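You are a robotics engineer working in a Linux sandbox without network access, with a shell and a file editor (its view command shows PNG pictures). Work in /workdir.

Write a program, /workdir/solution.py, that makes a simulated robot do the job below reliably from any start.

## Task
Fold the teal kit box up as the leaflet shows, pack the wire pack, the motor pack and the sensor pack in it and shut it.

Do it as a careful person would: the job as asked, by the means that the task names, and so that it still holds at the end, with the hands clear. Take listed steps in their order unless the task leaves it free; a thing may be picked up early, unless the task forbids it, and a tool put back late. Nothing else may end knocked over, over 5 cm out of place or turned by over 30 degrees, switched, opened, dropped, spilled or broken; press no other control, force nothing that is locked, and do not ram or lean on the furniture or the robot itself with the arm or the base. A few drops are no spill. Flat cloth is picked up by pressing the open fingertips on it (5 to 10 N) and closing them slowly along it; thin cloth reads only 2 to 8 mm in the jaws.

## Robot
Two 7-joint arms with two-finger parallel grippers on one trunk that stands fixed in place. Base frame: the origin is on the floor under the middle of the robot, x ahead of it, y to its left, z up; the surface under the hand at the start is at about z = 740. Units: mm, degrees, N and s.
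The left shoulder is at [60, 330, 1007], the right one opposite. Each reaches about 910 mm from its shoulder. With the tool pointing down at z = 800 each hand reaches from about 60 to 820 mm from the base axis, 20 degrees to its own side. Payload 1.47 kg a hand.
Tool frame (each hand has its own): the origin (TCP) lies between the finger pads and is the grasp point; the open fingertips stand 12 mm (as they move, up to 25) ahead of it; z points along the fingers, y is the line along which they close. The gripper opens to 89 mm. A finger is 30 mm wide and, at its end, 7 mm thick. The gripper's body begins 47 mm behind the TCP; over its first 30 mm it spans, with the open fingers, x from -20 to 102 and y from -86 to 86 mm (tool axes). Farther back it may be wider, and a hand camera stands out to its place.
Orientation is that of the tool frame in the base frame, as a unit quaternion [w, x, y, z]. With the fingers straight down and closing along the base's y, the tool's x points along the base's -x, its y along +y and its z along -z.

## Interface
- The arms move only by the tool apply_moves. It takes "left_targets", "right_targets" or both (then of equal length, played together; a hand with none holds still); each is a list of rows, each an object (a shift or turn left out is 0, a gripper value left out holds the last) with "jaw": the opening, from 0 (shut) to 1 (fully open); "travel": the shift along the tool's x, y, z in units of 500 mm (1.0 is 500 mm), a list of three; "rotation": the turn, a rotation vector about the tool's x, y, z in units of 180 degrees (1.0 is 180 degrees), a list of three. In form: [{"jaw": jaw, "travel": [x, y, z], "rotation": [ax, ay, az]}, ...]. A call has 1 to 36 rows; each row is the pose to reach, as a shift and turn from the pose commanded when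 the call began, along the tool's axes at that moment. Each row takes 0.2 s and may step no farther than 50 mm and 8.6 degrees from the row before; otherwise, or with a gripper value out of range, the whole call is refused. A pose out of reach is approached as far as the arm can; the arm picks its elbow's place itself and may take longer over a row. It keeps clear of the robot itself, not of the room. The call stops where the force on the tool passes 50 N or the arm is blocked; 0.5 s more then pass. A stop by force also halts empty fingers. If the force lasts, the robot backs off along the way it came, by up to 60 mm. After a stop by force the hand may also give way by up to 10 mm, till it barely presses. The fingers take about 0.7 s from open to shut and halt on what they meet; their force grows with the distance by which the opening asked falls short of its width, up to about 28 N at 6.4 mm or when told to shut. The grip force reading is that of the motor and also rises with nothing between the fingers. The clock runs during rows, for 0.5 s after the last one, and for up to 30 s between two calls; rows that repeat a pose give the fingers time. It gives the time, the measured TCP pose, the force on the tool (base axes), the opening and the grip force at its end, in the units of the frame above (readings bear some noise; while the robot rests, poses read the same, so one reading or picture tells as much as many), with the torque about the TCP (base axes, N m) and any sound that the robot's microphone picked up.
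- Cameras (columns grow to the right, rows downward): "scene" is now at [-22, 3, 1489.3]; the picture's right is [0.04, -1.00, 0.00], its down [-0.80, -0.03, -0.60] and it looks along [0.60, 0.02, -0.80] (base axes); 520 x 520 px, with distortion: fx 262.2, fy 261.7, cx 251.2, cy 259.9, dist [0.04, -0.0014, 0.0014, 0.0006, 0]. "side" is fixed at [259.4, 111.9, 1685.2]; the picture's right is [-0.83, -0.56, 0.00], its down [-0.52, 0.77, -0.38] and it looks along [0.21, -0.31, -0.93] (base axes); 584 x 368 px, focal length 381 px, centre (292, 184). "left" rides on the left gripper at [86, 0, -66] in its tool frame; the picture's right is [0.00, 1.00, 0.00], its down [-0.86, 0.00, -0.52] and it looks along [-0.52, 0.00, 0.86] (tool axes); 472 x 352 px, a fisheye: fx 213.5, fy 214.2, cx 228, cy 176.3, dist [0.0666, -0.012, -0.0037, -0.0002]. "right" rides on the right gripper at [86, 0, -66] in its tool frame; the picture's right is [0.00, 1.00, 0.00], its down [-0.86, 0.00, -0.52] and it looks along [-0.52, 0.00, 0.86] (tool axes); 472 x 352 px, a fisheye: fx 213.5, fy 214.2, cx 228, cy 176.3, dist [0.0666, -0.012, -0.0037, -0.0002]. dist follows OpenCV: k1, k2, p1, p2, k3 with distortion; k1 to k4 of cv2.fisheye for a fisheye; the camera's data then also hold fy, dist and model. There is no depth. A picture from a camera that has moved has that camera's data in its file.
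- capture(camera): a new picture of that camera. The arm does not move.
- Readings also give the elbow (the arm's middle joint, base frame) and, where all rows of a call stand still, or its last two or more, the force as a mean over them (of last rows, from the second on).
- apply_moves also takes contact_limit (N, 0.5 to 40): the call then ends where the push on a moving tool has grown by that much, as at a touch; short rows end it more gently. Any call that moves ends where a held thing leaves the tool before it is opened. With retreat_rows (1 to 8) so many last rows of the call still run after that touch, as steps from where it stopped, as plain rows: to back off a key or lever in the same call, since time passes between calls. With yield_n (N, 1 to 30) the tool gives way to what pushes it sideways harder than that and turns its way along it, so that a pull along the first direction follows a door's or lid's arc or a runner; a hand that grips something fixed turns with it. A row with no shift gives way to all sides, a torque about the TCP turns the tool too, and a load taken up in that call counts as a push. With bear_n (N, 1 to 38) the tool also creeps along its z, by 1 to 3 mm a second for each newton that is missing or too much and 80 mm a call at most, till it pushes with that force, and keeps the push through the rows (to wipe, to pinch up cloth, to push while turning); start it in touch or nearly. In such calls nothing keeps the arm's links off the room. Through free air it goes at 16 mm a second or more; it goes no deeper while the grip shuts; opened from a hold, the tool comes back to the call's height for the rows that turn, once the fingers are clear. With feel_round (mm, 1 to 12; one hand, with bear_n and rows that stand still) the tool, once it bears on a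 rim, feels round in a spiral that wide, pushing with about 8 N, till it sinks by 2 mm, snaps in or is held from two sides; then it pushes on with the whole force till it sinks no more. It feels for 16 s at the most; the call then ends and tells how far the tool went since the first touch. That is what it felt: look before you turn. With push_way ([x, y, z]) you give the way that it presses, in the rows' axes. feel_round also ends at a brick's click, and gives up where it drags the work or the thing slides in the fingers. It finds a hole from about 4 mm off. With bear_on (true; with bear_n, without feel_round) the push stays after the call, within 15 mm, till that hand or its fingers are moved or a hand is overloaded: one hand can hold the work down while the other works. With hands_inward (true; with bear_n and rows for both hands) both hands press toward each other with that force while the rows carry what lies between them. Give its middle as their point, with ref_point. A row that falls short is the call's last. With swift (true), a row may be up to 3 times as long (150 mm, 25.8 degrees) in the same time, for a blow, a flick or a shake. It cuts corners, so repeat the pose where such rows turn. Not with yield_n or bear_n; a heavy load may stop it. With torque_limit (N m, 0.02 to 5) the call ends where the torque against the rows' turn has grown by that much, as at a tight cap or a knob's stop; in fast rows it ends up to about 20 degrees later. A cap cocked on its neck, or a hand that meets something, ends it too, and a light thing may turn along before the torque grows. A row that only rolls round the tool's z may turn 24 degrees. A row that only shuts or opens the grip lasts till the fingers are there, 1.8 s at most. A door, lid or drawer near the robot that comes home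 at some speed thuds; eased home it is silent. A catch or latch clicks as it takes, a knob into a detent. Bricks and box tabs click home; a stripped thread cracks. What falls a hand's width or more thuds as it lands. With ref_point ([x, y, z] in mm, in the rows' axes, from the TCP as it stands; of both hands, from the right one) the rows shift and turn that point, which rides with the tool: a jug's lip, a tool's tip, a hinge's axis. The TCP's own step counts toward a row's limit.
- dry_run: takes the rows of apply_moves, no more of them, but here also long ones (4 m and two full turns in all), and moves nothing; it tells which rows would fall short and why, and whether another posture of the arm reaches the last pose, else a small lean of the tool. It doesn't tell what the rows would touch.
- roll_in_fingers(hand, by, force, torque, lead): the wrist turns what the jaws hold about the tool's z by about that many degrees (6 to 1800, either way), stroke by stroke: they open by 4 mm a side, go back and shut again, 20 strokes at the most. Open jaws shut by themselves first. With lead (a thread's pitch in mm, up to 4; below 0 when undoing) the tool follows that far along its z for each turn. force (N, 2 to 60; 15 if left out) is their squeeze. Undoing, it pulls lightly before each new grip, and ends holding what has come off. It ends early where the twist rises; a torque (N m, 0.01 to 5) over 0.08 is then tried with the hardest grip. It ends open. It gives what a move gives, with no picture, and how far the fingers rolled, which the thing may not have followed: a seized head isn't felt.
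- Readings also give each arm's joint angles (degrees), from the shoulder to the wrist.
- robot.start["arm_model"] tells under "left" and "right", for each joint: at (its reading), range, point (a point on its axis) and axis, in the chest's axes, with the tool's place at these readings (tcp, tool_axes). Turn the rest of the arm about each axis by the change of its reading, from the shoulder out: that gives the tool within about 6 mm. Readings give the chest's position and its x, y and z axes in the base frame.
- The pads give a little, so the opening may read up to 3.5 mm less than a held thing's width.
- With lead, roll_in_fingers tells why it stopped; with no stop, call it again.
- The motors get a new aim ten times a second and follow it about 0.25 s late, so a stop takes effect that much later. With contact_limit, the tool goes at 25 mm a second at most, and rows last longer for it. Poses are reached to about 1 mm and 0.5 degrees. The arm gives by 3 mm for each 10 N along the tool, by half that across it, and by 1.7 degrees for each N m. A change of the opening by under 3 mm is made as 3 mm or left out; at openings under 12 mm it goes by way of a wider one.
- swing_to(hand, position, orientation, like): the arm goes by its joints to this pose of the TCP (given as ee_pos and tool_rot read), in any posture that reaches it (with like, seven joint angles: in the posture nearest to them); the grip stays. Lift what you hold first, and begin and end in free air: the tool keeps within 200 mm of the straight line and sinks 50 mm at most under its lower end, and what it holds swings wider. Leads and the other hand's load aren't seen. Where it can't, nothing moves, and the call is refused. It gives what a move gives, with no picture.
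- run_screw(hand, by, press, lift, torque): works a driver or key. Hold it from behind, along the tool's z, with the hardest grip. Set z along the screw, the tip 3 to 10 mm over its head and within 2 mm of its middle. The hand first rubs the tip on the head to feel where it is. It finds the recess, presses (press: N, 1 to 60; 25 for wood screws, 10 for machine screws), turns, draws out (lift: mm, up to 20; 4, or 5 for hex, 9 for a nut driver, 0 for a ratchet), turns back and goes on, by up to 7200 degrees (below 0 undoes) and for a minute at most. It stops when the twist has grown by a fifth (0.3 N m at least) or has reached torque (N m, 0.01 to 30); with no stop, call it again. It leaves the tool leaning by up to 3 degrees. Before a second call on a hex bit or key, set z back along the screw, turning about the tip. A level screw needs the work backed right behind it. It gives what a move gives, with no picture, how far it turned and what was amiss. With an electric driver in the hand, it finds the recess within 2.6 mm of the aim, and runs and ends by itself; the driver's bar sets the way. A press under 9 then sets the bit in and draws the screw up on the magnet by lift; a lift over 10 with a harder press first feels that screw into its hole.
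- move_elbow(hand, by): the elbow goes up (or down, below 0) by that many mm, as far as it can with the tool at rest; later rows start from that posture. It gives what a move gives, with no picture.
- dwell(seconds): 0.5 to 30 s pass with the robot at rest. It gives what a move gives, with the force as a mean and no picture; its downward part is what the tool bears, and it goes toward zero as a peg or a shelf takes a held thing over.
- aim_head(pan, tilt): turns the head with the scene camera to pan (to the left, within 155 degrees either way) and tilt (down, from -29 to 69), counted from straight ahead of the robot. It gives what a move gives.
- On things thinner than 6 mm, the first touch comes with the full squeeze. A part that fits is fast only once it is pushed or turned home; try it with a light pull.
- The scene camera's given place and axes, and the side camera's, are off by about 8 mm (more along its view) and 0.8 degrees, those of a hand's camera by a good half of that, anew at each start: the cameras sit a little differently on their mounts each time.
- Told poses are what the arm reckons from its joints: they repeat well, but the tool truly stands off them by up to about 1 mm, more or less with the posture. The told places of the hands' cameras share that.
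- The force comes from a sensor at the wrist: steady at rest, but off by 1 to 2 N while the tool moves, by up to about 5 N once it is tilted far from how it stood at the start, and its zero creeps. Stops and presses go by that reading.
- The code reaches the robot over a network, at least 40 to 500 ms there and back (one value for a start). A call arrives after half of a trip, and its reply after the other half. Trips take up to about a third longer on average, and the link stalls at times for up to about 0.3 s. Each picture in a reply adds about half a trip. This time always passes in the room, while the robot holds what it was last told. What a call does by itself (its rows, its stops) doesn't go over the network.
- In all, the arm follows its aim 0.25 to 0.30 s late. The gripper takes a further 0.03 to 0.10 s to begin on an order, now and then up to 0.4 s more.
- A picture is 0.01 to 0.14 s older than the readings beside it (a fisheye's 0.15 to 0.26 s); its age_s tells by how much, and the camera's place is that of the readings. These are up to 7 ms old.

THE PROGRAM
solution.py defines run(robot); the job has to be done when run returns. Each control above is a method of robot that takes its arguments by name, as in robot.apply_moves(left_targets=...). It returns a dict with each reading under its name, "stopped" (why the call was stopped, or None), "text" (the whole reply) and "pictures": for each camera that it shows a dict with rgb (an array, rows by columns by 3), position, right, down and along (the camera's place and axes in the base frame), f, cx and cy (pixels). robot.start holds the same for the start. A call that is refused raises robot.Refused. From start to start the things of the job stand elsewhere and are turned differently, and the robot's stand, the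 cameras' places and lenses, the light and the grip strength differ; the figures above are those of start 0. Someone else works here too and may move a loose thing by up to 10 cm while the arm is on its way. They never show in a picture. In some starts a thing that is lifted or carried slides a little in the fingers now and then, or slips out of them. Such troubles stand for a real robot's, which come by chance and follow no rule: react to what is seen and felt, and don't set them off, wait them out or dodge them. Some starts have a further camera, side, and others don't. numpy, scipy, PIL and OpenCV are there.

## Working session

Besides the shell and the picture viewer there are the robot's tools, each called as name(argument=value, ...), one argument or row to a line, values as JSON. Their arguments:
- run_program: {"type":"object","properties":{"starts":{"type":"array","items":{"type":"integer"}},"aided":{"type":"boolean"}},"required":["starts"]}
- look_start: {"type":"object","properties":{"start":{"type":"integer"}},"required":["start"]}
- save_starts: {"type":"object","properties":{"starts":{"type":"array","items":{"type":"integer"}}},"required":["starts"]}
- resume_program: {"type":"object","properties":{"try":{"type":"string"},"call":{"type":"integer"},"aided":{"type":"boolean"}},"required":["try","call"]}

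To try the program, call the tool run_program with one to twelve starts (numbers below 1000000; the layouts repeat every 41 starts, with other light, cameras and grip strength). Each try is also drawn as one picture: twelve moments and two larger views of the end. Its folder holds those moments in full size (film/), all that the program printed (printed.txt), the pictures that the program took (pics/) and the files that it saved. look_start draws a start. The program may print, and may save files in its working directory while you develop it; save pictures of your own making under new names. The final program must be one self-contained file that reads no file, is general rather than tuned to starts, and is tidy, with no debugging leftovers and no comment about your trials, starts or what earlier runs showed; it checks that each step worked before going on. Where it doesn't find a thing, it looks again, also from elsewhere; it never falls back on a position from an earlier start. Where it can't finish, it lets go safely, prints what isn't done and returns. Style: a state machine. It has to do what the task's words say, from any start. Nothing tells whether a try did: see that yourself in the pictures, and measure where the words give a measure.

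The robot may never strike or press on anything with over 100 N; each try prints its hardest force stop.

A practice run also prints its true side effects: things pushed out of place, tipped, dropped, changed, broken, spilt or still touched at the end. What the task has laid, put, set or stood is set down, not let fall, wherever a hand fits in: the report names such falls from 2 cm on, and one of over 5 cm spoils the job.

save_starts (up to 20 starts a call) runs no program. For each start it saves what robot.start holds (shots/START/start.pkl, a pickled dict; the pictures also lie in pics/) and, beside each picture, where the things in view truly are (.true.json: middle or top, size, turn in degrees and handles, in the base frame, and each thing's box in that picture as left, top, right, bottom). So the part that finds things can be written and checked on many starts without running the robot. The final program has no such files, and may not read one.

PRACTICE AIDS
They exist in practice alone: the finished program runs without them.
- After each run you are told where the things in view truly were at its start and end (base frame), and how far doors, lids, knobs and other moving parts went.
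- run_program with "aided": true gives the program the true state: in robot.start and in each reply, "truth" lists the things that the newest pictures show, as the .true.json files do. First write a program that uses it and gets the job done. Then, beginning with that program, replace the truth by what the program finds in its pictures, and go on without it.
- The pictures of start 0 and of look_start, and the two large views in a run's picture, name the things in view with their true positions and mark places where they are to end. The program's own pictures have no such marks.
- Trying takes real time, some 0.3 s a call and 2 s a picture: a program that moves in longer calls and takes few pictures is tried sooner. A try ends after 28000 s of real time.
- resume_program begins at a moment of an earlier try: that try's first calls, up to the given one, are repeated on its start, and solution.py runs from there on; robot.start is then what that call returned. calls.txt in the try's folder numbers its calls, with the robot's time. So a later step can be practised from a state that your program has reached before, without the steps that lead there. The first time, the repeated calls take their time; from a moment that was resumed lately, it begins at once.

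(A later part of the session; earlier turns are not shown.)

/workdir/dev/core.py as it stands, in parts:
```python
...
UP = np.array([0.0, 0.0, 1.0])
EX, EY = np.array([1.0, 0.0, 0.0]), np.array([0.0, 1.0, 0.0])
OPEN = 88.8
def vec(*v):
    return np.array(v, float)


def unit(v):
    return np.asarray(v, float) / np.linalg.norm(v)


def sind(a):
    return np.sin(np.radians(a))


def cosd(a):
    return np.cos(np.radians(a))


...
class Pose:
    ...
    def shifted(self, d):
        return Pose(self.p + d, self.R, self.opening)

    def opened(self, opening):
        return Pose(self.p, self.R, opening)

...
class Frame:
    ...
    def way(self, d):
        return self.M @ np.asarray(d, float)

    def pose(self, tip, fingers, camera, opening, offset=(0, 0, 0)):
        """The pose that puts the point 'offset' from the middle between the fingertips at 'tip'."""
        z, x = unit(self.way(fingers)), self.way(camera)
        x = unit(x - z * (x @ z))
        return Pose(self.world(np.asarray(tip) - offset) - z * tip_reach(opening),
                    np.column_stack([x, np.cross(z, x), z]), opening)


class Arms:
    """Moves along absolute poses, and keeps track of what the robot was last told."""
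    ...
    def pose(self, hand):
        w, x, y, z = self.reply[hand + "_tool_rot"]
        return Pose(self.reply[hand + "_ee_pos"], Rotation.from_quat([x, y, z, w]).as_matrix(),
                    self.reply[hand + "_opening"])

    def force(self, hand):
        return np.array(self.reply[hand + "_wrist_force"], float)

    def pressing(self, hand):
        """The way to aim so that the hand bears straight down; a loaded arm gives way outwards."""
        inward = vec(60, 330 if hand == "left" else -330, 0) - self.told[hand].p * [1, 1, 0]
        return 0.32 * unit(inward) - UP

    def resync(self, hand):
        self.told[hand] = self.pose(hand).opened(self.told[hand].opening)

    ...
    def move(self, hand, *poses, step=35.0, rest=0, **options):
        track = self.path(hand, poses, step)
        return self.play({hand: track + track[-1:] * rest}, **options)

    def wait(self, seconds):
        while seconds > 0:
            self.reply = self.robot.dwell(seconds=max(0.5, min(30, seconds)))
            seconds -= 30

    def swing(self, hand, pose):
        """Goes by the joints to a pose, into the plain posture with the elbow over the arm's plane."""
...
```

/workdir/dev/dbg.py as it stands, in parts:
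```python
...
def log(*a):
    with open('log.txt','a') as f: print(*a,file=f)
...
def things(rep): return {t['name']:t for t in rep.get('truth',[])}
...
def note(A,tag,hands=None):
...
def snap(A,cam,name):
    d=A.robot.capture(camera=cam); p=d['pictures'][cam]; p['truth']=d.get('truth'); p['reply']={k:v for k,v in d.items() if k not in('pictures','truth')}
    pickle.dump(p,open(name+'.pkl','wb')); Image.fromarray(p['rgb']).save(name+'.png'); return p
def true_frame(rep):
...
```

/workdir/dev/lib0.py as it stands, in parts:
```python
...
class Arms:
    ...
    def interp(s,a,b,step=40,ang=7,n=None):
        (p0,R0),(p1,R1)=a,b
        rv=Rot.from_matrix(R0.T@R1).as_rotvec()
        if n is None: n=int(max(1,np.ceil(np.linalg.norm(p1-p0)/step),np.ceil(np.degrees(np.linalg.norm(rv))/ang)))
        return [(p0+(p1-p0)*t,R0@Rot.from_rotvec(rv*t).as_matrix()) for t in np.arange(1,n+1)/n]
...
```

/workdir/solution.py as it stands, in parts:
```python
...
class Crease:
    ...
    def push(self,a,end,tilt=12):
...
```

View /workdir/v/t.png

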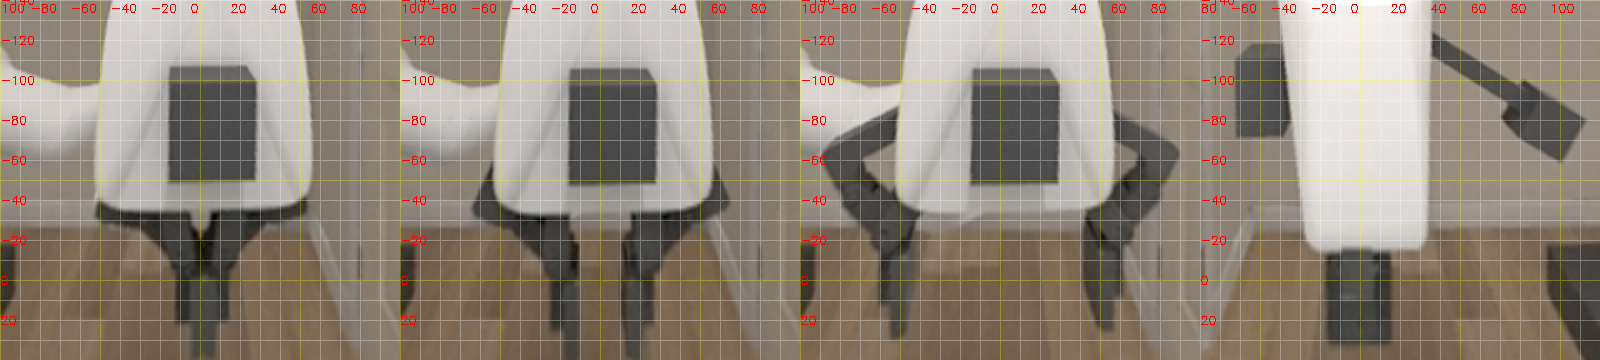

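```bash
cd /workdir/dev && python - <<'EOF'
s=open('core.py').read()
a=s.index('    def pressing(self'); b=s.index('    def resync(self')
s=s[:a]+'''    def give(self, hand, push):
        """How far to aim past a contact for the springy arm to push on it with that force."""
        out = unit(self.told[hand].p * [1, 1, 0] - vec(60, 330 if hand == "left" else -330, 0))
        return push * [0.56, 0.56, 0.44] + 0.18 * (out * push[2] + UP * (out @ push))

'''+s[b:]
open('core.py','w').write(s)
EOF
cat > prim3.py <<'EOF'

DOWN=-UP
def leaning(toward, angle):
    return DOWN*cosd(angle)-np.asarray(toward)*sind(angle)
def ang(A,name):
    t=things(A.reply).get('teal kit box '+name); return None if t is None else t['now']
class Abort(Exception): pass
def need(ok,why):
    if not ok: log('ABORT',why); raise Abort(why)

class Crease:
    def __init__(self,B,at,out,camera,length):
        self.B,self.at,self.out,self.camera,self.length=B,vec(*at),out,camera,length
    def pad(self,r,z,opening,tilt):
        """Outer finger's pad corner at r, z."""
        across=self.out*cosd(tilt)-UP*sind(tilt)
        return self.B.pose(self.at+self.out*r+UP*z,leaning(self.out,tilt),self.camera,opening,across*opening/2)
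    def tip(self,r,z,tilt):
        """Shut tip's leading corner at r, z."""
        return self.pad(r+7*cosd(tilt),z-7*sind(tilt),0,tilt)
    def face(self,a,rho):
        return rho*cosd(a)+1.5*sind(a),1.5+rho*sind(a)-1.5*cosd(a)
    def shove(self,a,tilt,depth=12):
        if a>=90-tilt: return self.tip(*self.face(a,self.length-depth),tilt)
        r,z=self.face(a,self.length); h=min(depth,z-6)
        return self.tip(r-h*sind(tilt),z-h*cosd(tilt),tilt)

def go(A,hand,*poses,**kw):
    if not A.move(hand,*poses,**kw) and 'held thing' in A.stop: A.move(hand,poses[-1],**kw)

def hold(A,hand,q,force=38,high=80):
    A.move(hand,q.shifted(UP*high),q.shifted(UP*10),step=40)
    A.move(hand,q.shifted(UP*4),step=4); f0=A.force(hand); A.resync(hand)
    t=q.shifted(A.give(hand,DOWN*force*0.8))
    for i in range(4):
        A.move(hand,t,step=4,rest=1)
        f=A.force(hand)-f0
        if f[2]>force-5 and np.hypot(f[0],f[1])<4: break
        t=t.shifted(A.give(hand,0.9*(f-UP*force)))
    note(A,'hold%d'%i,[hand])

def release(A,hand,high=80):
    q=A.pose(hand).opened(A.told[hand].opening)
    go(A,hand,q.shifted(UP*3),step=6)
    go(A,hand,q.shifted(UP*high))

def lift(A,hand,C,push=12,top=70,high=80):
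    L=C.length; B=C.B; out=B.way(C.out)
    P=lambda r,z: C.pad(r,z,45,6)
    A.move(hand,P(L+5,high),P(L+5,10),step=40)
    A.move(hand,P(L+5,4)); f0=A.force(hand); A.resync(hand)
    z=0.2
    for i in range(4):
        A.move(hand,P(L+5,z),step=4); fz=(A.force(hand)-f0)[2]
        if fz>0.6: break
        z-=1
    z+=max(0,fz-1)/2.4
    note(A,'table z%.1f'%z,[hand])
    more=0
    def at(a):
        n=np.interp(a,[0,20,32,45,70],[push,push,0.65*push,4.5,3.5]); t=np.clip((a-20)/40,0,1)
        u=out*cosd(a)+UP*sind(a); v=UP*cosd(a)-out*sind(a)
        r,h=C.face(a,L); h+=z*(1-t)-3*np.clip((a-40)/30,0,1)
        return C.pad(r-more*(1-t),h,45-23*t,6+9*t).shifted(A.give(hand,-u*n+v*np.interp(a,[0,12],[1,3.5])))
    A.move(hand,P(L-1.5,z),step=3)
    for i in range(3):
        A.move(hand,at(0),step=3,rest=1); note(A,'edge',[hand])
        n=(A.force(hand)-f0)@out
        if n>push-2: break
        more+=min(3,(push-n)*0.56)
    A.move(hand,*[at(a) for a in np.linspace(0,20,7)[1:]]); note(A,'20',[hand])
    A.move(hand,*[at(a) for a in np.linspace(20,top,8)[1:]]); note(A,'top',[hand])
    ok=(A.force(hand)-f0)@out>1.2
    r,h=C.face(top,L)
    go(A,hand,C.pad(L*0.85+2,h-8,22,15),C.pad(L+8,h-8,22,12),step=12); note(A,'set',[hand])
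    return ok

def shove(A,hand,C,start,end,wait=0,tilt=20):
    L=C.length
    T=lambda a: np.interp(a,[start,110],[10,tilt])
    S=lambda a: C.shove(a,T(a))
    first=S(start).shifted(C.B.way(C.out)*8)
    A.move(hand,first.shifted(C.B.way(C.out)*4),first,rest=2); A.resync(hand)
    A.move(hand,*[S(a) for a in np.linspace(start,end,12)],step=12); note(A,'over',[hand])
    if wait: A.wait(wait); note(A,'held',[hand])
    back=0.57*end-18
    go(A,hand,*[S(a) for a in np.linspace(end,back,7)[1:]],S(back).shifted(UP*60),step=20); note(A,'rel',[hand])

def ear(A,hand,sx,sy,end=152,wait=2):
    B=true_frame(A.reply)
    hinge=vec(91*sx,68*sy,0)
    flip=1 if sx<0 else -1
    def at(a,z=36,opening=7):
        t=vec(-sx*sind(a),sy*cosd(a),0)
        return B.pose(hinge+t*42+UP*z,DOWN,t*flip,opening)
    A.move(hand,at(0,100,40),step=40); A.resync(hand)
    A.move(hand,at(0,36,40).shifted(B.way(EX*sx*4)),at(0),step=20,rest=2); note(A,'ear start',[hand])
    for rng in ((20,40),(55,70,85,100),(115,130,145,end)):
        A.move(hand,*[at(a) for a in rng],step=15); note(A,'ear',[hand])
    A.wait(wait)
    go(A,hand,at(130),at(110),at(85),at(78,36,20),at(78,100,20),step=20); note(A,'ear done',[hand])

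def sides(A):
    for s,w,n in ((-1,10,'right side'),(1,25,'left side')):
        B=true_frame(A.reply)
        hold(A,'left',B.pose((-62*s,0,3),DOWN,EY,0))
        C=Crease(true_frame(A.reply),(86.5*s,0,0),EX*s,-EY,50.5)
        need(lift(A,'right',C),'lift')
        shove(A,'right',C,22,137,w)
        A.move('right',B.pose((0,-160,110),DOWN,-EY,0))
        release(A,'left')

def ears(A):
    B=true_frame(A.reply)
    hold(A,'left',B.pose((45,128,3),DOWN,EX,75),force=25,high=90)
    ear(A,'right',-1,-1); ear(A,'right',1,-1)
    release(A,'left',110)
    B=true_frame(A.reply)
    hold(A,'right',B.pose((0,-190,3),DOWN,EX,75),force=25,high=100)
    ear(A,'left',-1,1); ear(A,'left',1,1)
    release(A,'right',100)

def front(A):
    B=true_frame(A.reply)
    A.move('left',B.pose((0,170,130),DOWN,EX,45))
    hold(A,'right',B.pose((0,-40,3+7*sind(20)),leaning(-EY,20),EX,0),force=34,high=100)
    C=Crease(true_frame(A.reply),(0,71.5,0),EY,EX,107)
    need(lift(A,'left',C,push=7,top=45),'chain')
    S=lambda a: C.shove(a,25,np.interp(a,[50,85],[13,21]))
    first=S(14).shifted(B.way(EY)*8)
    A.move('left',first,rest=2); A.resync('left')
    for rng in ((14,25,35),(45,55,65),(75,85,90)):
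        A.move('left',*[S(a) for a in rng],step=15); note(A,'raise',['left'])
    R=lambda a: C.tip(-4.5+34*cosd(a)+1.5*sind(a),53+34*sind(a)-1.5*cosd(a),np.interp(a,[90,175],[25,0]))
    for rng in ((105,120,135),(150,165,175)):
        A.move('left',*[R(a) for a in rng],step=15); note(A,'roll',['left'])
    for z in (42,27):
        A.move('left',C.pad(-32.5,z,0,0),step=8); note(A,'down',['left'])
    A.wait(5); note(A,'held',['left'])
    go(A,'left',C.pad(-32.5,56,0,0),C.pad(-10,85,0,10),C.pad(25,105,0,25),step=15); note(A,'free',['left'])
    snap(A,'scene','c')

def pinch(A):
    B=true_frame(A.reply)
    C=Crease(B,(0,71.5,0),EY,EX,107)
    A.move('left',C.pad(95,85,85,45),C.pad(58,26,85,45),step=25); A.resync('left'); note(A,'ready',['left'])
    snap(A,'left','d')
    A.move('left',*[C.pad(*C.face(a,46),85,45) for a in (40,50,60,70,80,90)],step=12); note(A,'upright',['left'])
    snap(A,'left','e')
    def V(a,zo):
        r,z=-6+36*cosd(a)+1.5*sind(a),54+36*sind(a)-1.5*cosd(a)
        return C.pad(1.5,zo,np.hypot(1.5-r,z-zo),np.degrees(np.arctan2(z-zo,1.5-r)))
    for rng in (((135,46),(150,45)),((165,42),(180,38)),((195,33),(210,28)),((225,24),(240,21)),((255,19),(268,18))):
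        A.move('left',*[V(*a) for a in rng],step=8); note(A,'pinch',['left'])
    A.move('left',C.pad(-3.5,18,0,0),rest=3); note(A,'squeezed',['left'])
    A.move('left',C.pad(11.5,18,30,0),rest=2); note(A,'opened',['left'])
    go(A,'left',C.pad(11.5,110,30,0)); note(A,'done',['left'])
    release(A,'right',100)
    snap(A,'left','f')
EOF
cat > e11.py <<'EOF'

def run(robot):
    A=Arms(robot); B=true_frame(A.reply)
    A.swing('left',B.pose((0,200,250),DOWN,EY,0))
    A.swing('right',B.pose((-60,-160,200),DOWN,-EY,OPEN))
    try:
        sides(A); ears(A); front(A); pinch(A)
    except Abort: pass
EOF
cat core.py dbg.py prim3.py e11.py > ../solution.py
```

```text
(no output)
```

run_program(
  starts=[22],
  aided=true,
)

```text
start 22: the program ran to its end; ended at 78 s after 36 calls; force stops 0; side effects: starter box is still touched; picture: runs/019_start22/film.png
truly, at the start (base frame, mm): teal kit box middle [400.0, -81.0, 741.0], turned -177.0 degrees; wire pack middle [312.0, 132.0, 749.0], turned -173.0 degrees; teal kit box inside top [400.0, -83.0, 743.0], turned -177.0 degrees; motor pack middle [325.0, 207.0, 751.0], turned -143.0 degrees; sensor pack middle [463.0, 208.0, 749.0], turned 122.0 degrees; teal kit box back wall middle [405.0, -179.0, 741.0], turned to -0.0 degrees (shut 90.0, open 0.0); teal kit box left back ear middle [517.0, -173.0, 741.0], turned to 0.0 degrees (shut 90.0, open 0.0); teal kit box left side middle [512.0, -76.0, 741.0], turned to -0.0 degrees (shut 90.0, open 0.0); box leaflet middle [683.0, -178.0, 873.0], turned -90.0 degrees; teal kit box lid middle [409.0, -271.0, 741.0], turned to -0.0 degrees (shut 90.0, open 0.0); teal kit box front wall middle [395.0, 16.0, 741.0], turned to -0.0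 degrees (shut 90.0, open 0.0); teal kit box left lid wing middle [511.0, -269.0, 741.0], turned to 0.0 degrees (shut 90.0, open 0.0); teal kit box right back ear middle [293.0, -184.0, 741.0], turned to 0.0 degrees (shut 90.0, open 0.0); teal kit box right side middle [288.0, -87.0, 741.0], turned to -0.0 degrees (shut 90.0, open 0.0); teal kit box left front ear middle [507.0, 21.0, 741.0], turned to -0.0 degrees (shut 90.0, open 0.0); teal kit box wall top middle [394.0, 45.0, 741.0], turned to -0.0 degrees (shut 90.0, open 0.0)
truly, at the end (base frame, mm): teal kit box middle [400.0, -82.0, 741.0], turned -177.0 degrees; wire pack middle [312.0, 132.0, 749.0], turned -173.0 degrees; teal kit box inside top [400.0, -84.0, 743.0], turned -177.0 degrees; motor pack middle [325.0, 207.0, 751.0], turned -143.0 degrees; sensor pack middle [463.0, 208.0, 749.0], turned 122.0 degrees; teal kit box right side middle [309.0, -87.0, 767.0], turned to 78.8 degrees (shut 90.0, open 0.0); teal kit box left side middle [512.0, -76.0, 747.0], turned to 13.0 degrees (shut 90.0, open 0.0); teal kit box right front ear middle [304.0, 11.0, 766.0], turned to -0.0 degrees (shut 90.0, open 0.0); teal kit box right back ear middle [314.0, -183.0, 766.0], turned to -0.1 degrees (shut 90.0, open 0.0); teal kit box front wall middle [395.0, 15.0, 742.0], turned to 0.0 degrees (shut 90.0, open 0.0); teal kit box left back ear middle [516.0, -173.0, 747.0], turned to 0.1 degrees (shut 90.0, open 0.0); teal kit box left front ear middle [506.0, 21.0, 747.0], turned to 0.0 degrees (shut 90.0, open 0.0); teal kit box back wall middle [405.0, -179.0, 741.0], turned to 0.1 degrees (shut 90.0, open 0.0); teal kit box wall top middle [394.0, 44.0, 742.0], turned to -0.0 degrees (shut 90.0, open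 0.0); teal kit box inner wall middle [392.0, 72.0, 742.0], turned to -0.0 degrees (shut 90.0, open 0.0); box leaflet middle [683.0, -178.0, 873.0], turned -90.0 degrees
truly, parts that move: teal kit box back wall turns from 90 (shut) to 0 (open) degrees: -0 at the start, -0 to 0.1 on the way, 0.1 at the end; teal kit box left back ear turns from 90 (shut) to 0 (open) degrees: 0 at the start, 0 to 0.1 on the way, 0.1 at the end; teal kit box left side turns from 90 (shut) to 0 (open) degrees: -0 at the start, -0 to 19.7 on the way, 13 at the end; teal kit box lid turns from 90 (shut) to 0 (open) degrees: -0 at the start, -0.1 to -0 on the way, -0 at the end; teal kit box front wall turns from 90 (shut) to 0 (open) degrees: -0 at the start, -0 to -0 on the way, 0 at the end; teal kit box left lid wing turns from 90 (shut) to 0 (open) degrees: 0 at the start, 0 to 0 on the way, 0 at the end; teal kit box right back ear turns from 90 (shut) to 0 (open) degrees: 0 at the start, -0.1 to 0 on the way, -0.1 at the end; teal kit box right side turns from 90 (shut) to 0 (open) degrees: -0 at the start, -0 to 133.6 on the way, 78.8 at the end
```

```bash
/workdir/L
```

```text
/workdir/runs/019_start22
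20s hold2 | L(60.9 0.0 2.9) F(-0.4 -0.6 34.0) o0 | box(400 -82 741) y3
25s table z2.0 | R(-119.1 0.3 2.8) F(-2.3 0.3 5.4) o46 | box(400 -82 741) y3
27s edge | R(-113.4 -1.2 3.1) F(-11.9 -0.3 0.3) o47 | box(400 -82 741) y3
29s 20 | R(-110.0 -1.3 20.2) F(-10.4 0.0 -0.4) o47 | box(401 -82 741) y3 RS=20
31s top | R(-93.8 -1.0 50.5) F(-9.6 -6.0 13.3) o23 | box(401 -82 741) y3 RS=66
33s set | R(-133.7 -0.7 42.9) F(0.3 -0.0 -0.2) o22 | box(401 -82 741) y3 RS=30
38s over | R(-65.6 0.8 27.7) F(-1.4 -1.3 2.7) o0 | box(401 -82 741) y3 RS=134
48s held | R(-65.8 0.9 27.7) F(-0.8 -0.3 3.0) o0 | box(401 -82 741) y3 RS=133
50s rel | R(-116.9 0.6 91.5) F(0.3 -0.2 0.4) o0 | box(401 -82 741) y3 RS=79
64s hold2 | L(-62.2 0.9 2.5) F(-1.6 2.3 36.9) o0 | box(401 -82 741) y3 RS=79
68s table z0.5 | R(120.4 0.1 3.1) F(0.3 -0.4 1.7) o45 | box(401 -82 741) y3 RS=79
71s edge | R(113.8 -0.2 3.4) F(9.3 0.6 -0.3) o46 | box(401 -82 741) y3 RS=79
72s edge | R(113.3 -0.3 4.1) F(10.5 0.5 0.2) o47 | box(401 -82 741) y3 LS=2 RS=79
74s 20 | R(109.8 -1.1 19.9) F(10.9 -0.1 -0.3) o47 | box(400 -82 741) y3 LS=20 RS=79
76s top | R(92.3 -0.7 46.8) F(0.4 -0.0 -0.1) o21 | box(400 -82 741) y3 LS=13 RS=79
78s set | R(133.9 0.1 42.4) F(0.3 -0.0 0.0) o21 | box(400 -82 741) y3 LS=13 RS=79
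ABORT lift
```

```bash
cd /workdir; cat dev/core.py; cat dev/dbg.py; cat dev/prim3.py; cat dev/e11.py; cat L
```

```text
import numpy as np
import cv2
from scipy.spatial.transform import Rotation

UP = np.array([0.0, 0.0, 1.0])
EX, EY = np.array([1.0, 0.0, 0.0]), np.array([0.0, 1.0, 0.0])
OPEN = 88.8


def vec(*v):
    return np.array(v, float)


def unit(v):
    return np.asarray(v, float) / np.linalg.norm(v)


def sind(a):
    return np.sin(np.radians(a))


def cosd(a):
    return np.cos(np.radians(a))


def turn(axis, degrees):
    return Rotation.from_rotvec(unit(axis) * np.radians(degrees)).as_matrix()


def tip_reach(opening):
    """How far the fingertips stand ahead of the TCP; the fingers swing on 55 mm links."""
    return np.sqrt(55.0 ** 2 - (35.5 - (OPEN - opening) / 2) ** 2) - 30.0


class Pose:
    def __init__(self, p, R, opening):
        self.p, self.R, self.opening = np.asarray(p, float), R, opening

    def shifted(self, d):
        return Pose(self.p + d, self.R, self.opening)

    def opened(self, opening):
        return Pose(self.p, self.R, opening)

    def towards(self, other, step, angle=7.0):
        """Evenly spaced poses from here (left out) to the other."""
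        rv = Rotation.from_matrix(self.R.T @ other.R).as_rotvec()
        n = int(max(1, np.ceil(np.linalg.norm(other.p - self.p) / step - 1e-6),
                    np.ceil(np.degrees(np.linalg.norm(rv)) / angle)))
        return [Pose(self.p + (other.p - self.p) * t, self.R @ Rotation.from_rotvec(rv * t).as_matrix(),
                     self.opening + (other.opening - self.opening) * t) for t in np.arange(1, n + 1) / n]


class Frame:
    """The box's frame: x across it away from the robot, y towards its front wall, z up from the table.

    It is left-handed where the lid lies on the robot's left, which mirrors every move."""

    def __init__(self, x, y, z, yaw, hand=1):
        self.o, self.yaw, self.hand = vec(x, y, z), yaw, hand
        self.M = turn(UP, yaw) @ np.diag([1.0, hand, 1.0])

    def world(self, p):
        return self.o + np.asarray(p, float) @ self.M.T

    def local(self, p):
        return (np.asarray(p, float) - self.o) @ self.M

    def way(self, d):
        return self.M @ np.asarray(d, float)

    def pose(self, tip, fingers, camera, opening, offset=(0, 0, 0)):
        """The pose that puts the point 'offset' from the middle between the fingertips at 'tip'."""
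        z, x = unit(self.way(fingers)), self.way(camera)
        x = unit(x - z * (x @ z))
        return Pose(self.world(np.asarray(tip) - offset) - z * tip_reach(opening),
                    np.column_stack([x, np.cross(z, x), z]), opening)


class Arms:
    """Moves along absolute poses, and keeps track of what the robot was last told."""

    def __init__(self, robot):
        self.robot, self.reply = robot, robot.start
        self.told = {h: self.pose(h) for h in ("left", "right")}

    def pose(self, hand):
        w, x, y, z = self.reply[hand + "_tool_rot"]
        return Pose(self.reply[hand + "_ee_pos"], Rotation.from_quat([x, y, z, w]).as_matrix(),
                    self.reply[hand + "_opening"])

    def force(self, hand):
        return np.array(self.reply[hand + "_wrist_force"], float)

    def give(self, hand, push):
        """How far to aim past a contact for the springy arm to push on it with that force."""
        out = unit(self.told[hand].p * [1, 1, 0] - vec(60, 330 if hand == "left" else -330, 0))
        return push * [0.56, 0.56, 0.44] + 0.18 * (out * push[2] + UP * (out @ push))

    def resync(self, hand):
        self.told[hand] = self.pose(hand).opened(self.told[hand].opening)

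    def rows(self, hand, poses):
        start = self.told[hand]
        return [{"travel": (start.R.T @ (q.p - start.p) / 500).tolist(),
                 "rotation": (Rotation.from_matrix(start.R.T @ q.R).as_rotvec() / np.pi).tolist(),
                 "jaw": float(np.clip(q.opening / OPEN, 0, 1))} for q in poses]

    def path(self, hand, poses, step=35.0):
        out, last = [], self.told[hand]
        for q in poses:
            out += last.towards(q, step)
            last = q
        return out

    def play(self, tracks, **options):
        """Runs the hands' tracks together; tells whether they ran to their end."""
        n = max(len(t) for t in tracks.values())
        tracks = {h: t + t[-1:] * (n - len(t)) for h, t in tracks.items()}
        calls = -(-n // 24) if n > 36 or self.turns_far(tracks) else 1
        for part in np.array_split(np.arange(n), calls):
            rows = {h + "_targets": self.rows(h, [t[i] for i in part]) for h, t in tracks.items()}
            self.reply = self.robot.apply_moves(**rows, **options)
            for h, t in tracks.items():
                self.told[h] = t[part[-1]]
            note(self, 'call')
            if self.reply["stopped"]:
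                self.stop = self.reply["stopped"]
                idle = {h: q for h, q in self.told.items() if h not in tracks}
                for h in self.told:
                    self.resync(h)
                for h, q in idle.items():
                    if "held thing" in self.stop and np.linalg.norm(q.p - self.told[h].p) > 3:
                        self.move(h, q, step=4)
                return False
        return True

    def turns_far(self, tracks):
        return any(np.trace(self.told[h].R.T @ q.R) < -0.95 for h, t in tracks.items() for q in t)

    def move(self, hand, *poses, step=35.0, rest=0, **options):
        track = self.path(hand, poses, step)
        return self.play({hand: track + track[-1:] * rest}, **options)

    def wait(self, seconds):
        while seconds > 0:
            self.reply = self.robot.dwell(seconds=max(0.5, min(30, seconds)))
            seconds -= 30

    def swing(self, hand, pose):
        """Goes by the joints to a pose, into the plain posture with the elbow over the arm's plane."""
        side = 1 if hand == "left" else -1
        first = -side * np.degrees(np.arctan2(pose.p[1] - 330 * side, pose.p[0] - 60))
        last = (first + side * np.degrees(np.arctan2(pose.R[1, 0], pose.R[0, 0])) + 180) % 360 - 180
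        x, y, z, w = Rotation.from_matrix(pose.R).as_quat()
        self.reply = self.robot.swing_to(hand=hand, position=pose.p.tolist(), orientation=[w, x, y, z],
                                         like=[first, -15, 0, 130, 0, 65, last])
        self.resync(hand)

import pickle, json
from PIL import Image
DBG={'B':None}
def log(*a):
    with open('log.txt','a') as f: print(*a,file=f)
def fv(v): return '('+' '.join('%.1f'%x for x in v)+')'
SHORT={'inner wall':'IW','wall top':'WT','front wall':'FW','back wall':'BW','lid':'LID','lid flap':'FLAP','left lid wing':'LW','right lid wing':'RW','left side':'LS','right side':'RS','left front ear':'LFE','right front ear':'RFE','left back ear':'LBE','right back ear':'RBE'}
def things(rep): return {t['name']:t for t in rep.get('truth',[])}
def angles(rep):
    o=[]; T=things(rep)
    if 'teal kit box' in T:
        t=T['teal kit box']; o.append('box%s y%d%s'%(fv(t['centre']).replace('.0',''),(t['yaw']+90)%180-90,' TILT%s'%t['tilt'] if t['tilt'] else ''))
    for n,s in SHORT.items():
        t=T.get('teal kit box '+n)
        if t and abs(t['now'])>=1: o.append('%s=%.0f'%(s,t['now']))
    return ' '.join(o)
def note(A,tag,hands=None):
    r=A.reply; B=DBG['B']
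    extra=[l[:160] for l in r['text'].split('\n') if any(w in l for w in ('sound','hear','reach','stopped','click','thud','robot itself','slid'))]
    if tag=='call':
        if extra: log('   !',*extra)
        return
    s=''
    for h in hands or ('left','right'):
        q=A.pose(h); tip=q.p+q.R[:,2]*tip_reach(min(q.opening,OPEN))
        s+=' %s%s F%s o%.0f'%(h[0].upper(),fv(B.local(tip)),fv(A.force(h)@B.M),q.opening)
    log('%.0fs'%r['time'],tag,'|'+s,'|',angles(r))
def snap(A,cam,name):
    d=A.robot.capture(camera=cam); p=d['pictures'][cam]; p['truth']=d.get('truth'); p['reply']={k:v for k,v in d.items() if k not in('pictures','truth')}
    pickle.dump(p,open(name+'.pkl','wb')); Image.fromarray(p['rgb']).save(name+'.png'); return p
def true_frame(rep):
    T=things(rep); b=T['teal kit box']; yaw=(b['yaw']+90)%180-90; hand=1 if abs(b['yaw'])>90 else -1
    P=[(0,0)];Q=[b['centre'][:2]]
    for n,p in (('front wall',(0,71.5)),('back wall',(0,-71.5)),('left side',(86.5*hand,0)),('right side',(-86.5*hand,0))):
        t=T.get('teal kit box '+n)
        if t: P.append((p[0],p[1]*hand)); Q.append(t['pivot'][:2])
    P=np.array(P,float);Q=np.array(Q,float)
    if len(P)>=3:
        a=P-P.mean(0);c=Q-Q.mean(0); y2=np.degrees(np.arctan2((a[:,0]*c[:,1]-a[:,1]*c[:,0]).sum(),(a*c).sum()))
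        yaw=np.clip(y2,yaw-0.5,yaw+0.5)
    o=Q.mean(0)-turn(UP,yaw)[:2,:2]@P.mean(0)
    DBG['B']=Frame(o[0],o[1],740,yaw,hand); return DBG['B']

DOWN=-UP
def leaning(toward, angle):
    return DOWN*cosd(angle)-np.asarray(toward)*sind(angle)
def ang(A,name):
    t=things(A.reply).get('teal kit box '+name); return None if t is None else t['now']
class Abort(Exception): pass
def need(ok,why):
    if not ok: log('ABORT',why); raise Abort(why)

class Crease:
    def __init__(self,B,at,out,camera,length):
        self.B,self.at,self.out,self.camera,self.length=B,vec(*at),out,camera,length
    def pad(self,r,z,opening,tilt):
        """Outer finger's pad corner at r, z."""
        across=self.out*cosd(tilt)-UP*sind(tilt)
        return self.B.pose(self.at+self.out*r+UP*z,leaning(self.out,tilt),self.camera,opening,across*opening/2)
    def tip(self,r,z,tilt):
        """Shut tip's leading corner at r, z."""
        return self.pad(r+7*cosd(tilt),z-7*sind(tilt),0,tilt)
    def face(self,a,rho):
        return rho*cosd(a)+1.5*sind(a),1.5+rho*sind(a)-1.5*cosd(a)
    def shove(self,a,tilt,depth=12):
        if a>=90-tilt: return self.tip(*self.face(a,self.length-depth),tilt)
        r,z=self.face(a,self.length); h=min(depth,z-6)
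        return self.tip(r-h*sind(tilt),z-h*cosd(tilt),tilt)

def go(A,hand,*poses,**kw):
    if not A.move(hand,*poses,**kw) and 'held thing' in A.stop: A.move(hand,poses[-1],**kw)

def hold(A,hand,q,force=38,high=80):
    A.move(hand,q.shifted(UP*high),q.shifted(UP*10),step=40)
    A.move(hand,q.shifted(UP*4),step=4); f0=A.force(hand); A.resync(hand)
    t=q.shifted(A.give(hand,DOWN*force*0.8))
    for i in range(4):
        A.move(hand,t,step=4,rest=1)
        f=A.force(hand)-f0
        if f[2]>force-5 and np.hypot(f[0],f[1])<4: break
        t=t.shifted(A.give(hand,0.9*(f-UP*force)))
    note(A,'hold%d'%i,[hand])

def release(A,hand,high=80):
    q=A.pose(hand).opened(A.told[hand].opening)
    go(A,hand,q.shifted(UP*3),step=6)
    go(A,hand,q.shifted(UP*high))

def lift(A,hand,C,push=12,top=70,high=80):
    L=C.length; B=C.B; out=B.way(C.out)
    P=lambda r,z: C.pad(r,z,45,6)
    A.move(hand,P(L+5,high),P(L+5,10),step=40)
    A.move(hand,P(L+5,4)); f0=A.force(hand); A.resync(hand)
    z=0.2
    for i in range(4):
        A.move(hand,P(L+5,z),step=4); fz=(A.force(hand)-f0)[2]
        if fz>0.6: break
        z-=1
    z+=max(0,fz-1)/2.4
    note(A,'table z%.1f'%z,[hand])
    more=0
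    def at(a):
        n=np.interp(a,[0,20,32,45,70],[push,push,0.65*push,4.5,3.5]); t=np.clip((a-20)/40,0,1)
        u=out*cosd(a)+UP*sind(a); v=UP*cosd(a)-out*sind(a)
        r,h=C.face(a,L); h+=z*(1-t)-3*np.clip((a-40)/30,0,1)
        return C.pad(r-more*(1-t),h,45-23*t,6+9*t).shifted(A.give(hand,-u*n+v*np.interp(a,[0,12],[1,3.5])))
    A.move(hand,P(L-1.5,z),step=3)
    for i in range(3):
        A.move(hand,at(0),step=3,rest=1); note(A,'edge',[hand])
        n=(A.force(hand)-f0)@out
        if n>push-2: break
        more+=min(3,(push-n)*0.56)
    A.move(hand,*[at(a) for a in np.linspace(0,20,7)[1:]]); note(A,'20',[hand])
    A.move(hand,*[at(a) for a in np.linspace(20,top,8)[1:]]); note(A,'top',[hand])
    ok=(A.force(hand)-f0)@out>1.2
    r,h=C.face(top,L)
    go(A,hand,C.pad(L*0.85+2,h-8,22,15),C.pad(L+8,h-8,22,12),step=12); note(A,'set',[hand])
    return ok

def shove(A,hand,C,start,end,wait=0,tilt=20):
    L=C.length
    T=lambda a: np.interp(a,[start,110],[10,tilt])
    S=lambda a: C.shove(a,T(a))
    first=S(start).shifted(C.B.way(C.out)*8)
    A.move(hand,first.shifted(C.B.way(C.out)*4),first,rest=2); A.resync(hand)
    A.move(hand,*[S(a) for a in np.linspace(start,end,12)],step=12); note(A,'over',[hand])
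    if wait: A.wait(wait); note(A,'held',[hand])
    back=0.57*end-18
    go(A,hand,*[S(a) for a in np.linspace(end,back,7)[1:]],S(back).shifted(UP*60),step=20); note(A,'rel',[hand])

def ear(A,hand,sx,sy,end=152,wait=2):
    B=true_frame(A.reply)
    hinge=vec(91*sx,68*sy,0)
    flip=1 if sx<0 else -1
    def at(a,z=36,opening=7):
        t=vec(-sx*sind(a),sy*cosd(a),0)
        return B.pose(hinge+t*42+UP*z,DOWN,t*flip,opening)
    A.move(hand,at(0,100,40),step=40); A.resync(hand)
    A.move(hand,at(0,36,40).shifted(B.way(EX*sx*4)),at(0),step=20,rest=2); note(A,'ear start',[hand])
    for rng in ((20,40),(55,70,85,100),(115,130,145,end)):
        A.move(hand,*[at(a) for a in rng],step=15); note(A,'ear',[hand])
    A.wait(wait)
    go(A,hand,at(130),at(110),at(85),at(78,36,20),at(78,100,20),step=20); note(A,'ear done',[hand])

def sides(A):
    for s,w,n in ((-1,10,'right side'),(1,25,'left side')):
        B=true_frame(A.reply)
        hold(A,'left',B.pose((-62*s,0,3),DOWN,EY,0))
        C=Crease(true_frame(A.reply),(86.5*s,0,0),EX*s,-EY,50.5)
        need(lift(A,'right',C),'lift')
        shove(A,'right',C,22,137,w)
        A.move('right',B.pose((0,-160,110),DOWN,-EY,0))
        release(A,'left')

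def ears(A):
    B=true_frame(A.reply)
    hold(A,'left',B.pose((45,128,3),DOWN,EX,75),force=25,high=90)
    ear(A,'right',-1,-1); ear(A,'right',1,-1)
    release(A,'left',110)
    B=true_frame(A.reply)
    hold(A,'right',B.pose((0,-190,3),DOWN,EX,75),force=25,high=100)
    ear(A,'left',-1,1); ear(A,'left',1,1)
    release(A,'right',100)

def front(A):
    B=true_frame(A.reply)
    A.move('left',B.pose((0,170,130),DOWN,EX,45))
    hold(A,'right',B.pose((0,-40,3+7*sind(20)),leaning(-EY,20),EX,0),force=34,high=100)
    C=Crease(true_frame(A.reply),(0,71.5,0),EY,EX,107)
    need(lift(A,'left',C,push=7,top=45),'chain')
    S=lambda a: C.shove(a,25,np.interp(a,[50,85],[13,21]))
    first=S(14).shifted(B.way(EY)*8)
    A.move('left',first,rest=2); A.resync('left')
    for rng in ((14,25,35),(45,55,65),(75,85,90)):
        A.move('left',*[S(a) for a in rng],step=15); note(A,'raise',['left'])
    R=lambda a: C.tip(-4.5+34*cosd(a)+1.5*sind(a),53+34*sind(a)-1.5*cosd(a),np.interp(a,[90,175],[25,0]))
    for rng in ((105,120,135),(150,165,175)):
        A.move('left',*[R(a) for a in rng],step=15); note(A,'roll',['left'])
    for z in (42,27):
        A.move('left',C.pad(-32.5,z,0,0),step=8); note(A,'down',['left'])
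    A.wait(5); note(A,'held',['left'])
    go(A,'left',C.pad(-32.5,56,0,0),C.pad(-10,85,0,10),C.pad(25,105,0,25),step=15); note(A,'free',['left'])
    snap(A,'scene','c')

def pinch(A):
    B=true_frame(A.reply)
    C=Crease(B,(0,71.5,0),EY,EX,107)
    A.move('left',C.pad(95,85,85,45),C.pad(58,26,85,45),step=25); A.resync('left'); note(A,'ready',['left'])
    snap(A,'left','d')
    A.move('left',*[C.pad(*C.face(a,46),85,45) for a in (40,50,60,70,80,90)],step=12); note(A,'upright',['left'])
    snap(A,'left','e')
    def V(a,zo):
        r,z=-6+36*cosd(a)+1.5*sind(a),54+36*sind(a)-1.5*cosd(a)
        return C.pad(1.5,zo,np.hypot(1.5-r,z-zo),np.degrees(np.arctan2(z-zo,1.5-r)))
    for rng in (((135,46),(150,45)),((165,42),(180,38)),((195,33),(210,28)),((225,24),(240,21)),((255,19),(268,18))):
        A.move('left',*[V(*a) for a in rng],step=8); note(A,'pinch',['left'])
    A.move('left',C.pad(-3.5,18,0,0),rest=3); note(A,'squeezed',['left'])
    A.move('left',C.pad(11.5,18,30,0),rest=2); note(A,'opened',['left'])
    go(A,'left',C.pad(11.5,110,30,0)); note(A,'done',['left'])
    release(A,'right',100)
    snap(A,'left','f')

def run(robot):
    A=Arms(robot); B=true_frame(A.reply)
    A.swing('left',B.pose((0,200,250),DOWN,EY,0))
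    A.swing('right',B.pose((-60,-160,200),DOWN,-EY,OPEN))
    try:
        sides(A); ears(A); front(A); pinch(A)
    except Abort: pass
#!/bin/bash
d=$(ls -d /workdir/runs/* | tail -1); echo $d; cat $d/log.txt | tail -${1:-100}
```

```bash
cd /workdir; ls; ls runs; ls dev; ls runs/019_start22; cat dev/vis.py; cat summ.py
```

```text
L
dev
pics
runs
shots
solution.py
start0
summ.py
v
004_start0
005_start0
006_start0
007_start0
008_start0
009_start0
010_start0
011_start0
012_start22
013_start22
014_start22
015_start22
016_start22
017_start22
018_start22
019_start22
core.py
dbg.py
e1.py
e10.py
e11.py
e2.py
e3.py
e4.py
e5.py
e6.py
e7.py
e8.py
e9.py
g1.py
lib0.py
prim0.py
prim1.py
prim2.py
prim3.py
vis.py
calls.txt
film
film.png
log.txt
pics
printed.txt
solution.py
import numpy as np, cv2, pickle, json
from PIL import Image
def project(c,P):
    P=np.asarray(P,float); d=P-np.asarray(c['position'])
    x,y,z=d@np.asarray(c['right']),d@np.asarray(c['down']),d@np.asarray(c['along'])
    fx=c['f']; fy=c.get('fy',fx); k=c.get('dist'); m=c.get('model')
    if m=='fisheye':
        r=np.hypot(x,y)+1e-9; t=np.arctan2(r,z); t2=t*t
        td=t*(1+t2*(k[0]+t2*(k[1]+t2*(k[2]+t2*k[3])))); u,v=x/r*td,y/r*td
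        bad=t>1.4
    else:
        bad=z<1; z=np.where(bad,1,z); u,v=x/z,y/z
        if k is not None:
            r2=u*u+v*v; g=1+r2*(k[0]+r2*(k[1]+r2*k[4]))
            u,v=u*g+2*k[2]*u*v+k[3]*(r2+2*u*u),v*g+k[2]*(r2+2*v*v)+2*k[3]*u*v
    o=np.stack([c['cx']+fx*u,c['cy']+fy*v],-1); o[bad]=-1e4
    return o
def loadpic(path):
    if path.endswith('.pkl'): return pickle.load(open(path,'rb'))
    c=json.load(open(path[:-4]+'.json')); c['rgb']=np.array(Image.open(path).convert('RGB')); return c
def rect(c,org,ex,ey,xr,yr,res=0.5):
    xs=np.arange(xr[0],xr[1],res); ys=np.arange(yr[0],yr[1],res)
    X,Y=np.meshgrid(xs,ys); P=np.asarray(org)+X[...,None]*np.asarray(ex)+Y[...,None]*np.asarray(ey)
    uv=project(c,P).astype(np.float32)
    return cv2.remap(c['rgb'],uv[...,0],uv[...,1],cv2.INTER_CUBIC)
def grid(im,xr,yr,res,step=10):
    im=im.copy(); ov=im.copy()
    for x in range(int(np.ceil(xr[0]/step))*step,int(xr[1]),step):
        px=int(round((x-xr[0])/res)); cv2.line(ov,(px,0),(px,im.shape[0]),(255,255,0) if x%50==0 else (255,255,255),1)
        if x%20==0: cv2.putText(im,str(x),(px-10,12),0,0.4,(255,0,0),1); cv2.putText(ov,str(x),(px-10,12),0,0.4,(255,0,0),1)
    for y in range(int(np.ceil(yr[0]/step))*step,int(yr[1]),step):
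        py=int(round((y-yr[0])/res)); cv2.line(ov,(0,py),(im.shape[1],py),(255,255,0) if y%50==0 else (255,255,255),1)
        if y%20==0: cv2.putText(im,str(y),(0,py+4),0,0.4,(255,0,0),1); cv2.putText(ov,str(y),(0,py+4),0,0.4,(255,0,0),1)
    return cv2.addWeighted(im,0.7,ov,0.3,0)
import json,glob,sys,os,pickle
for s in sorted(map(int,os.listdir('shots'))):
    th={}
    for f in glob.glob(f'shots/{s}/pics/*.true.json'):
        for t in json.load(open(f))['things']: th[t['name']]=t
    d=pickle.load(open(f'shots/{s}/start.pkl','rb'))
    b=th['teal kit box']
    print(s,'box',b['centre'],b['size'],b['yaw'],'in',th.get('teal kit box inside',{}).get('size'),'cams',list(d['pictures']))
    print('    ',[(k[:4],th[k]['centre'],th[k]['size'],th[k]['yaw']) for k in ('wire pack','motor pack','sensor pack') if k in th])
    print('    other',[k for k in th if not k.startswith('teal') and 'pack' not in k], d['left_ee_pos'],d['right_ee_pos'],d['chest position'],d['head pan, tilt'])
```

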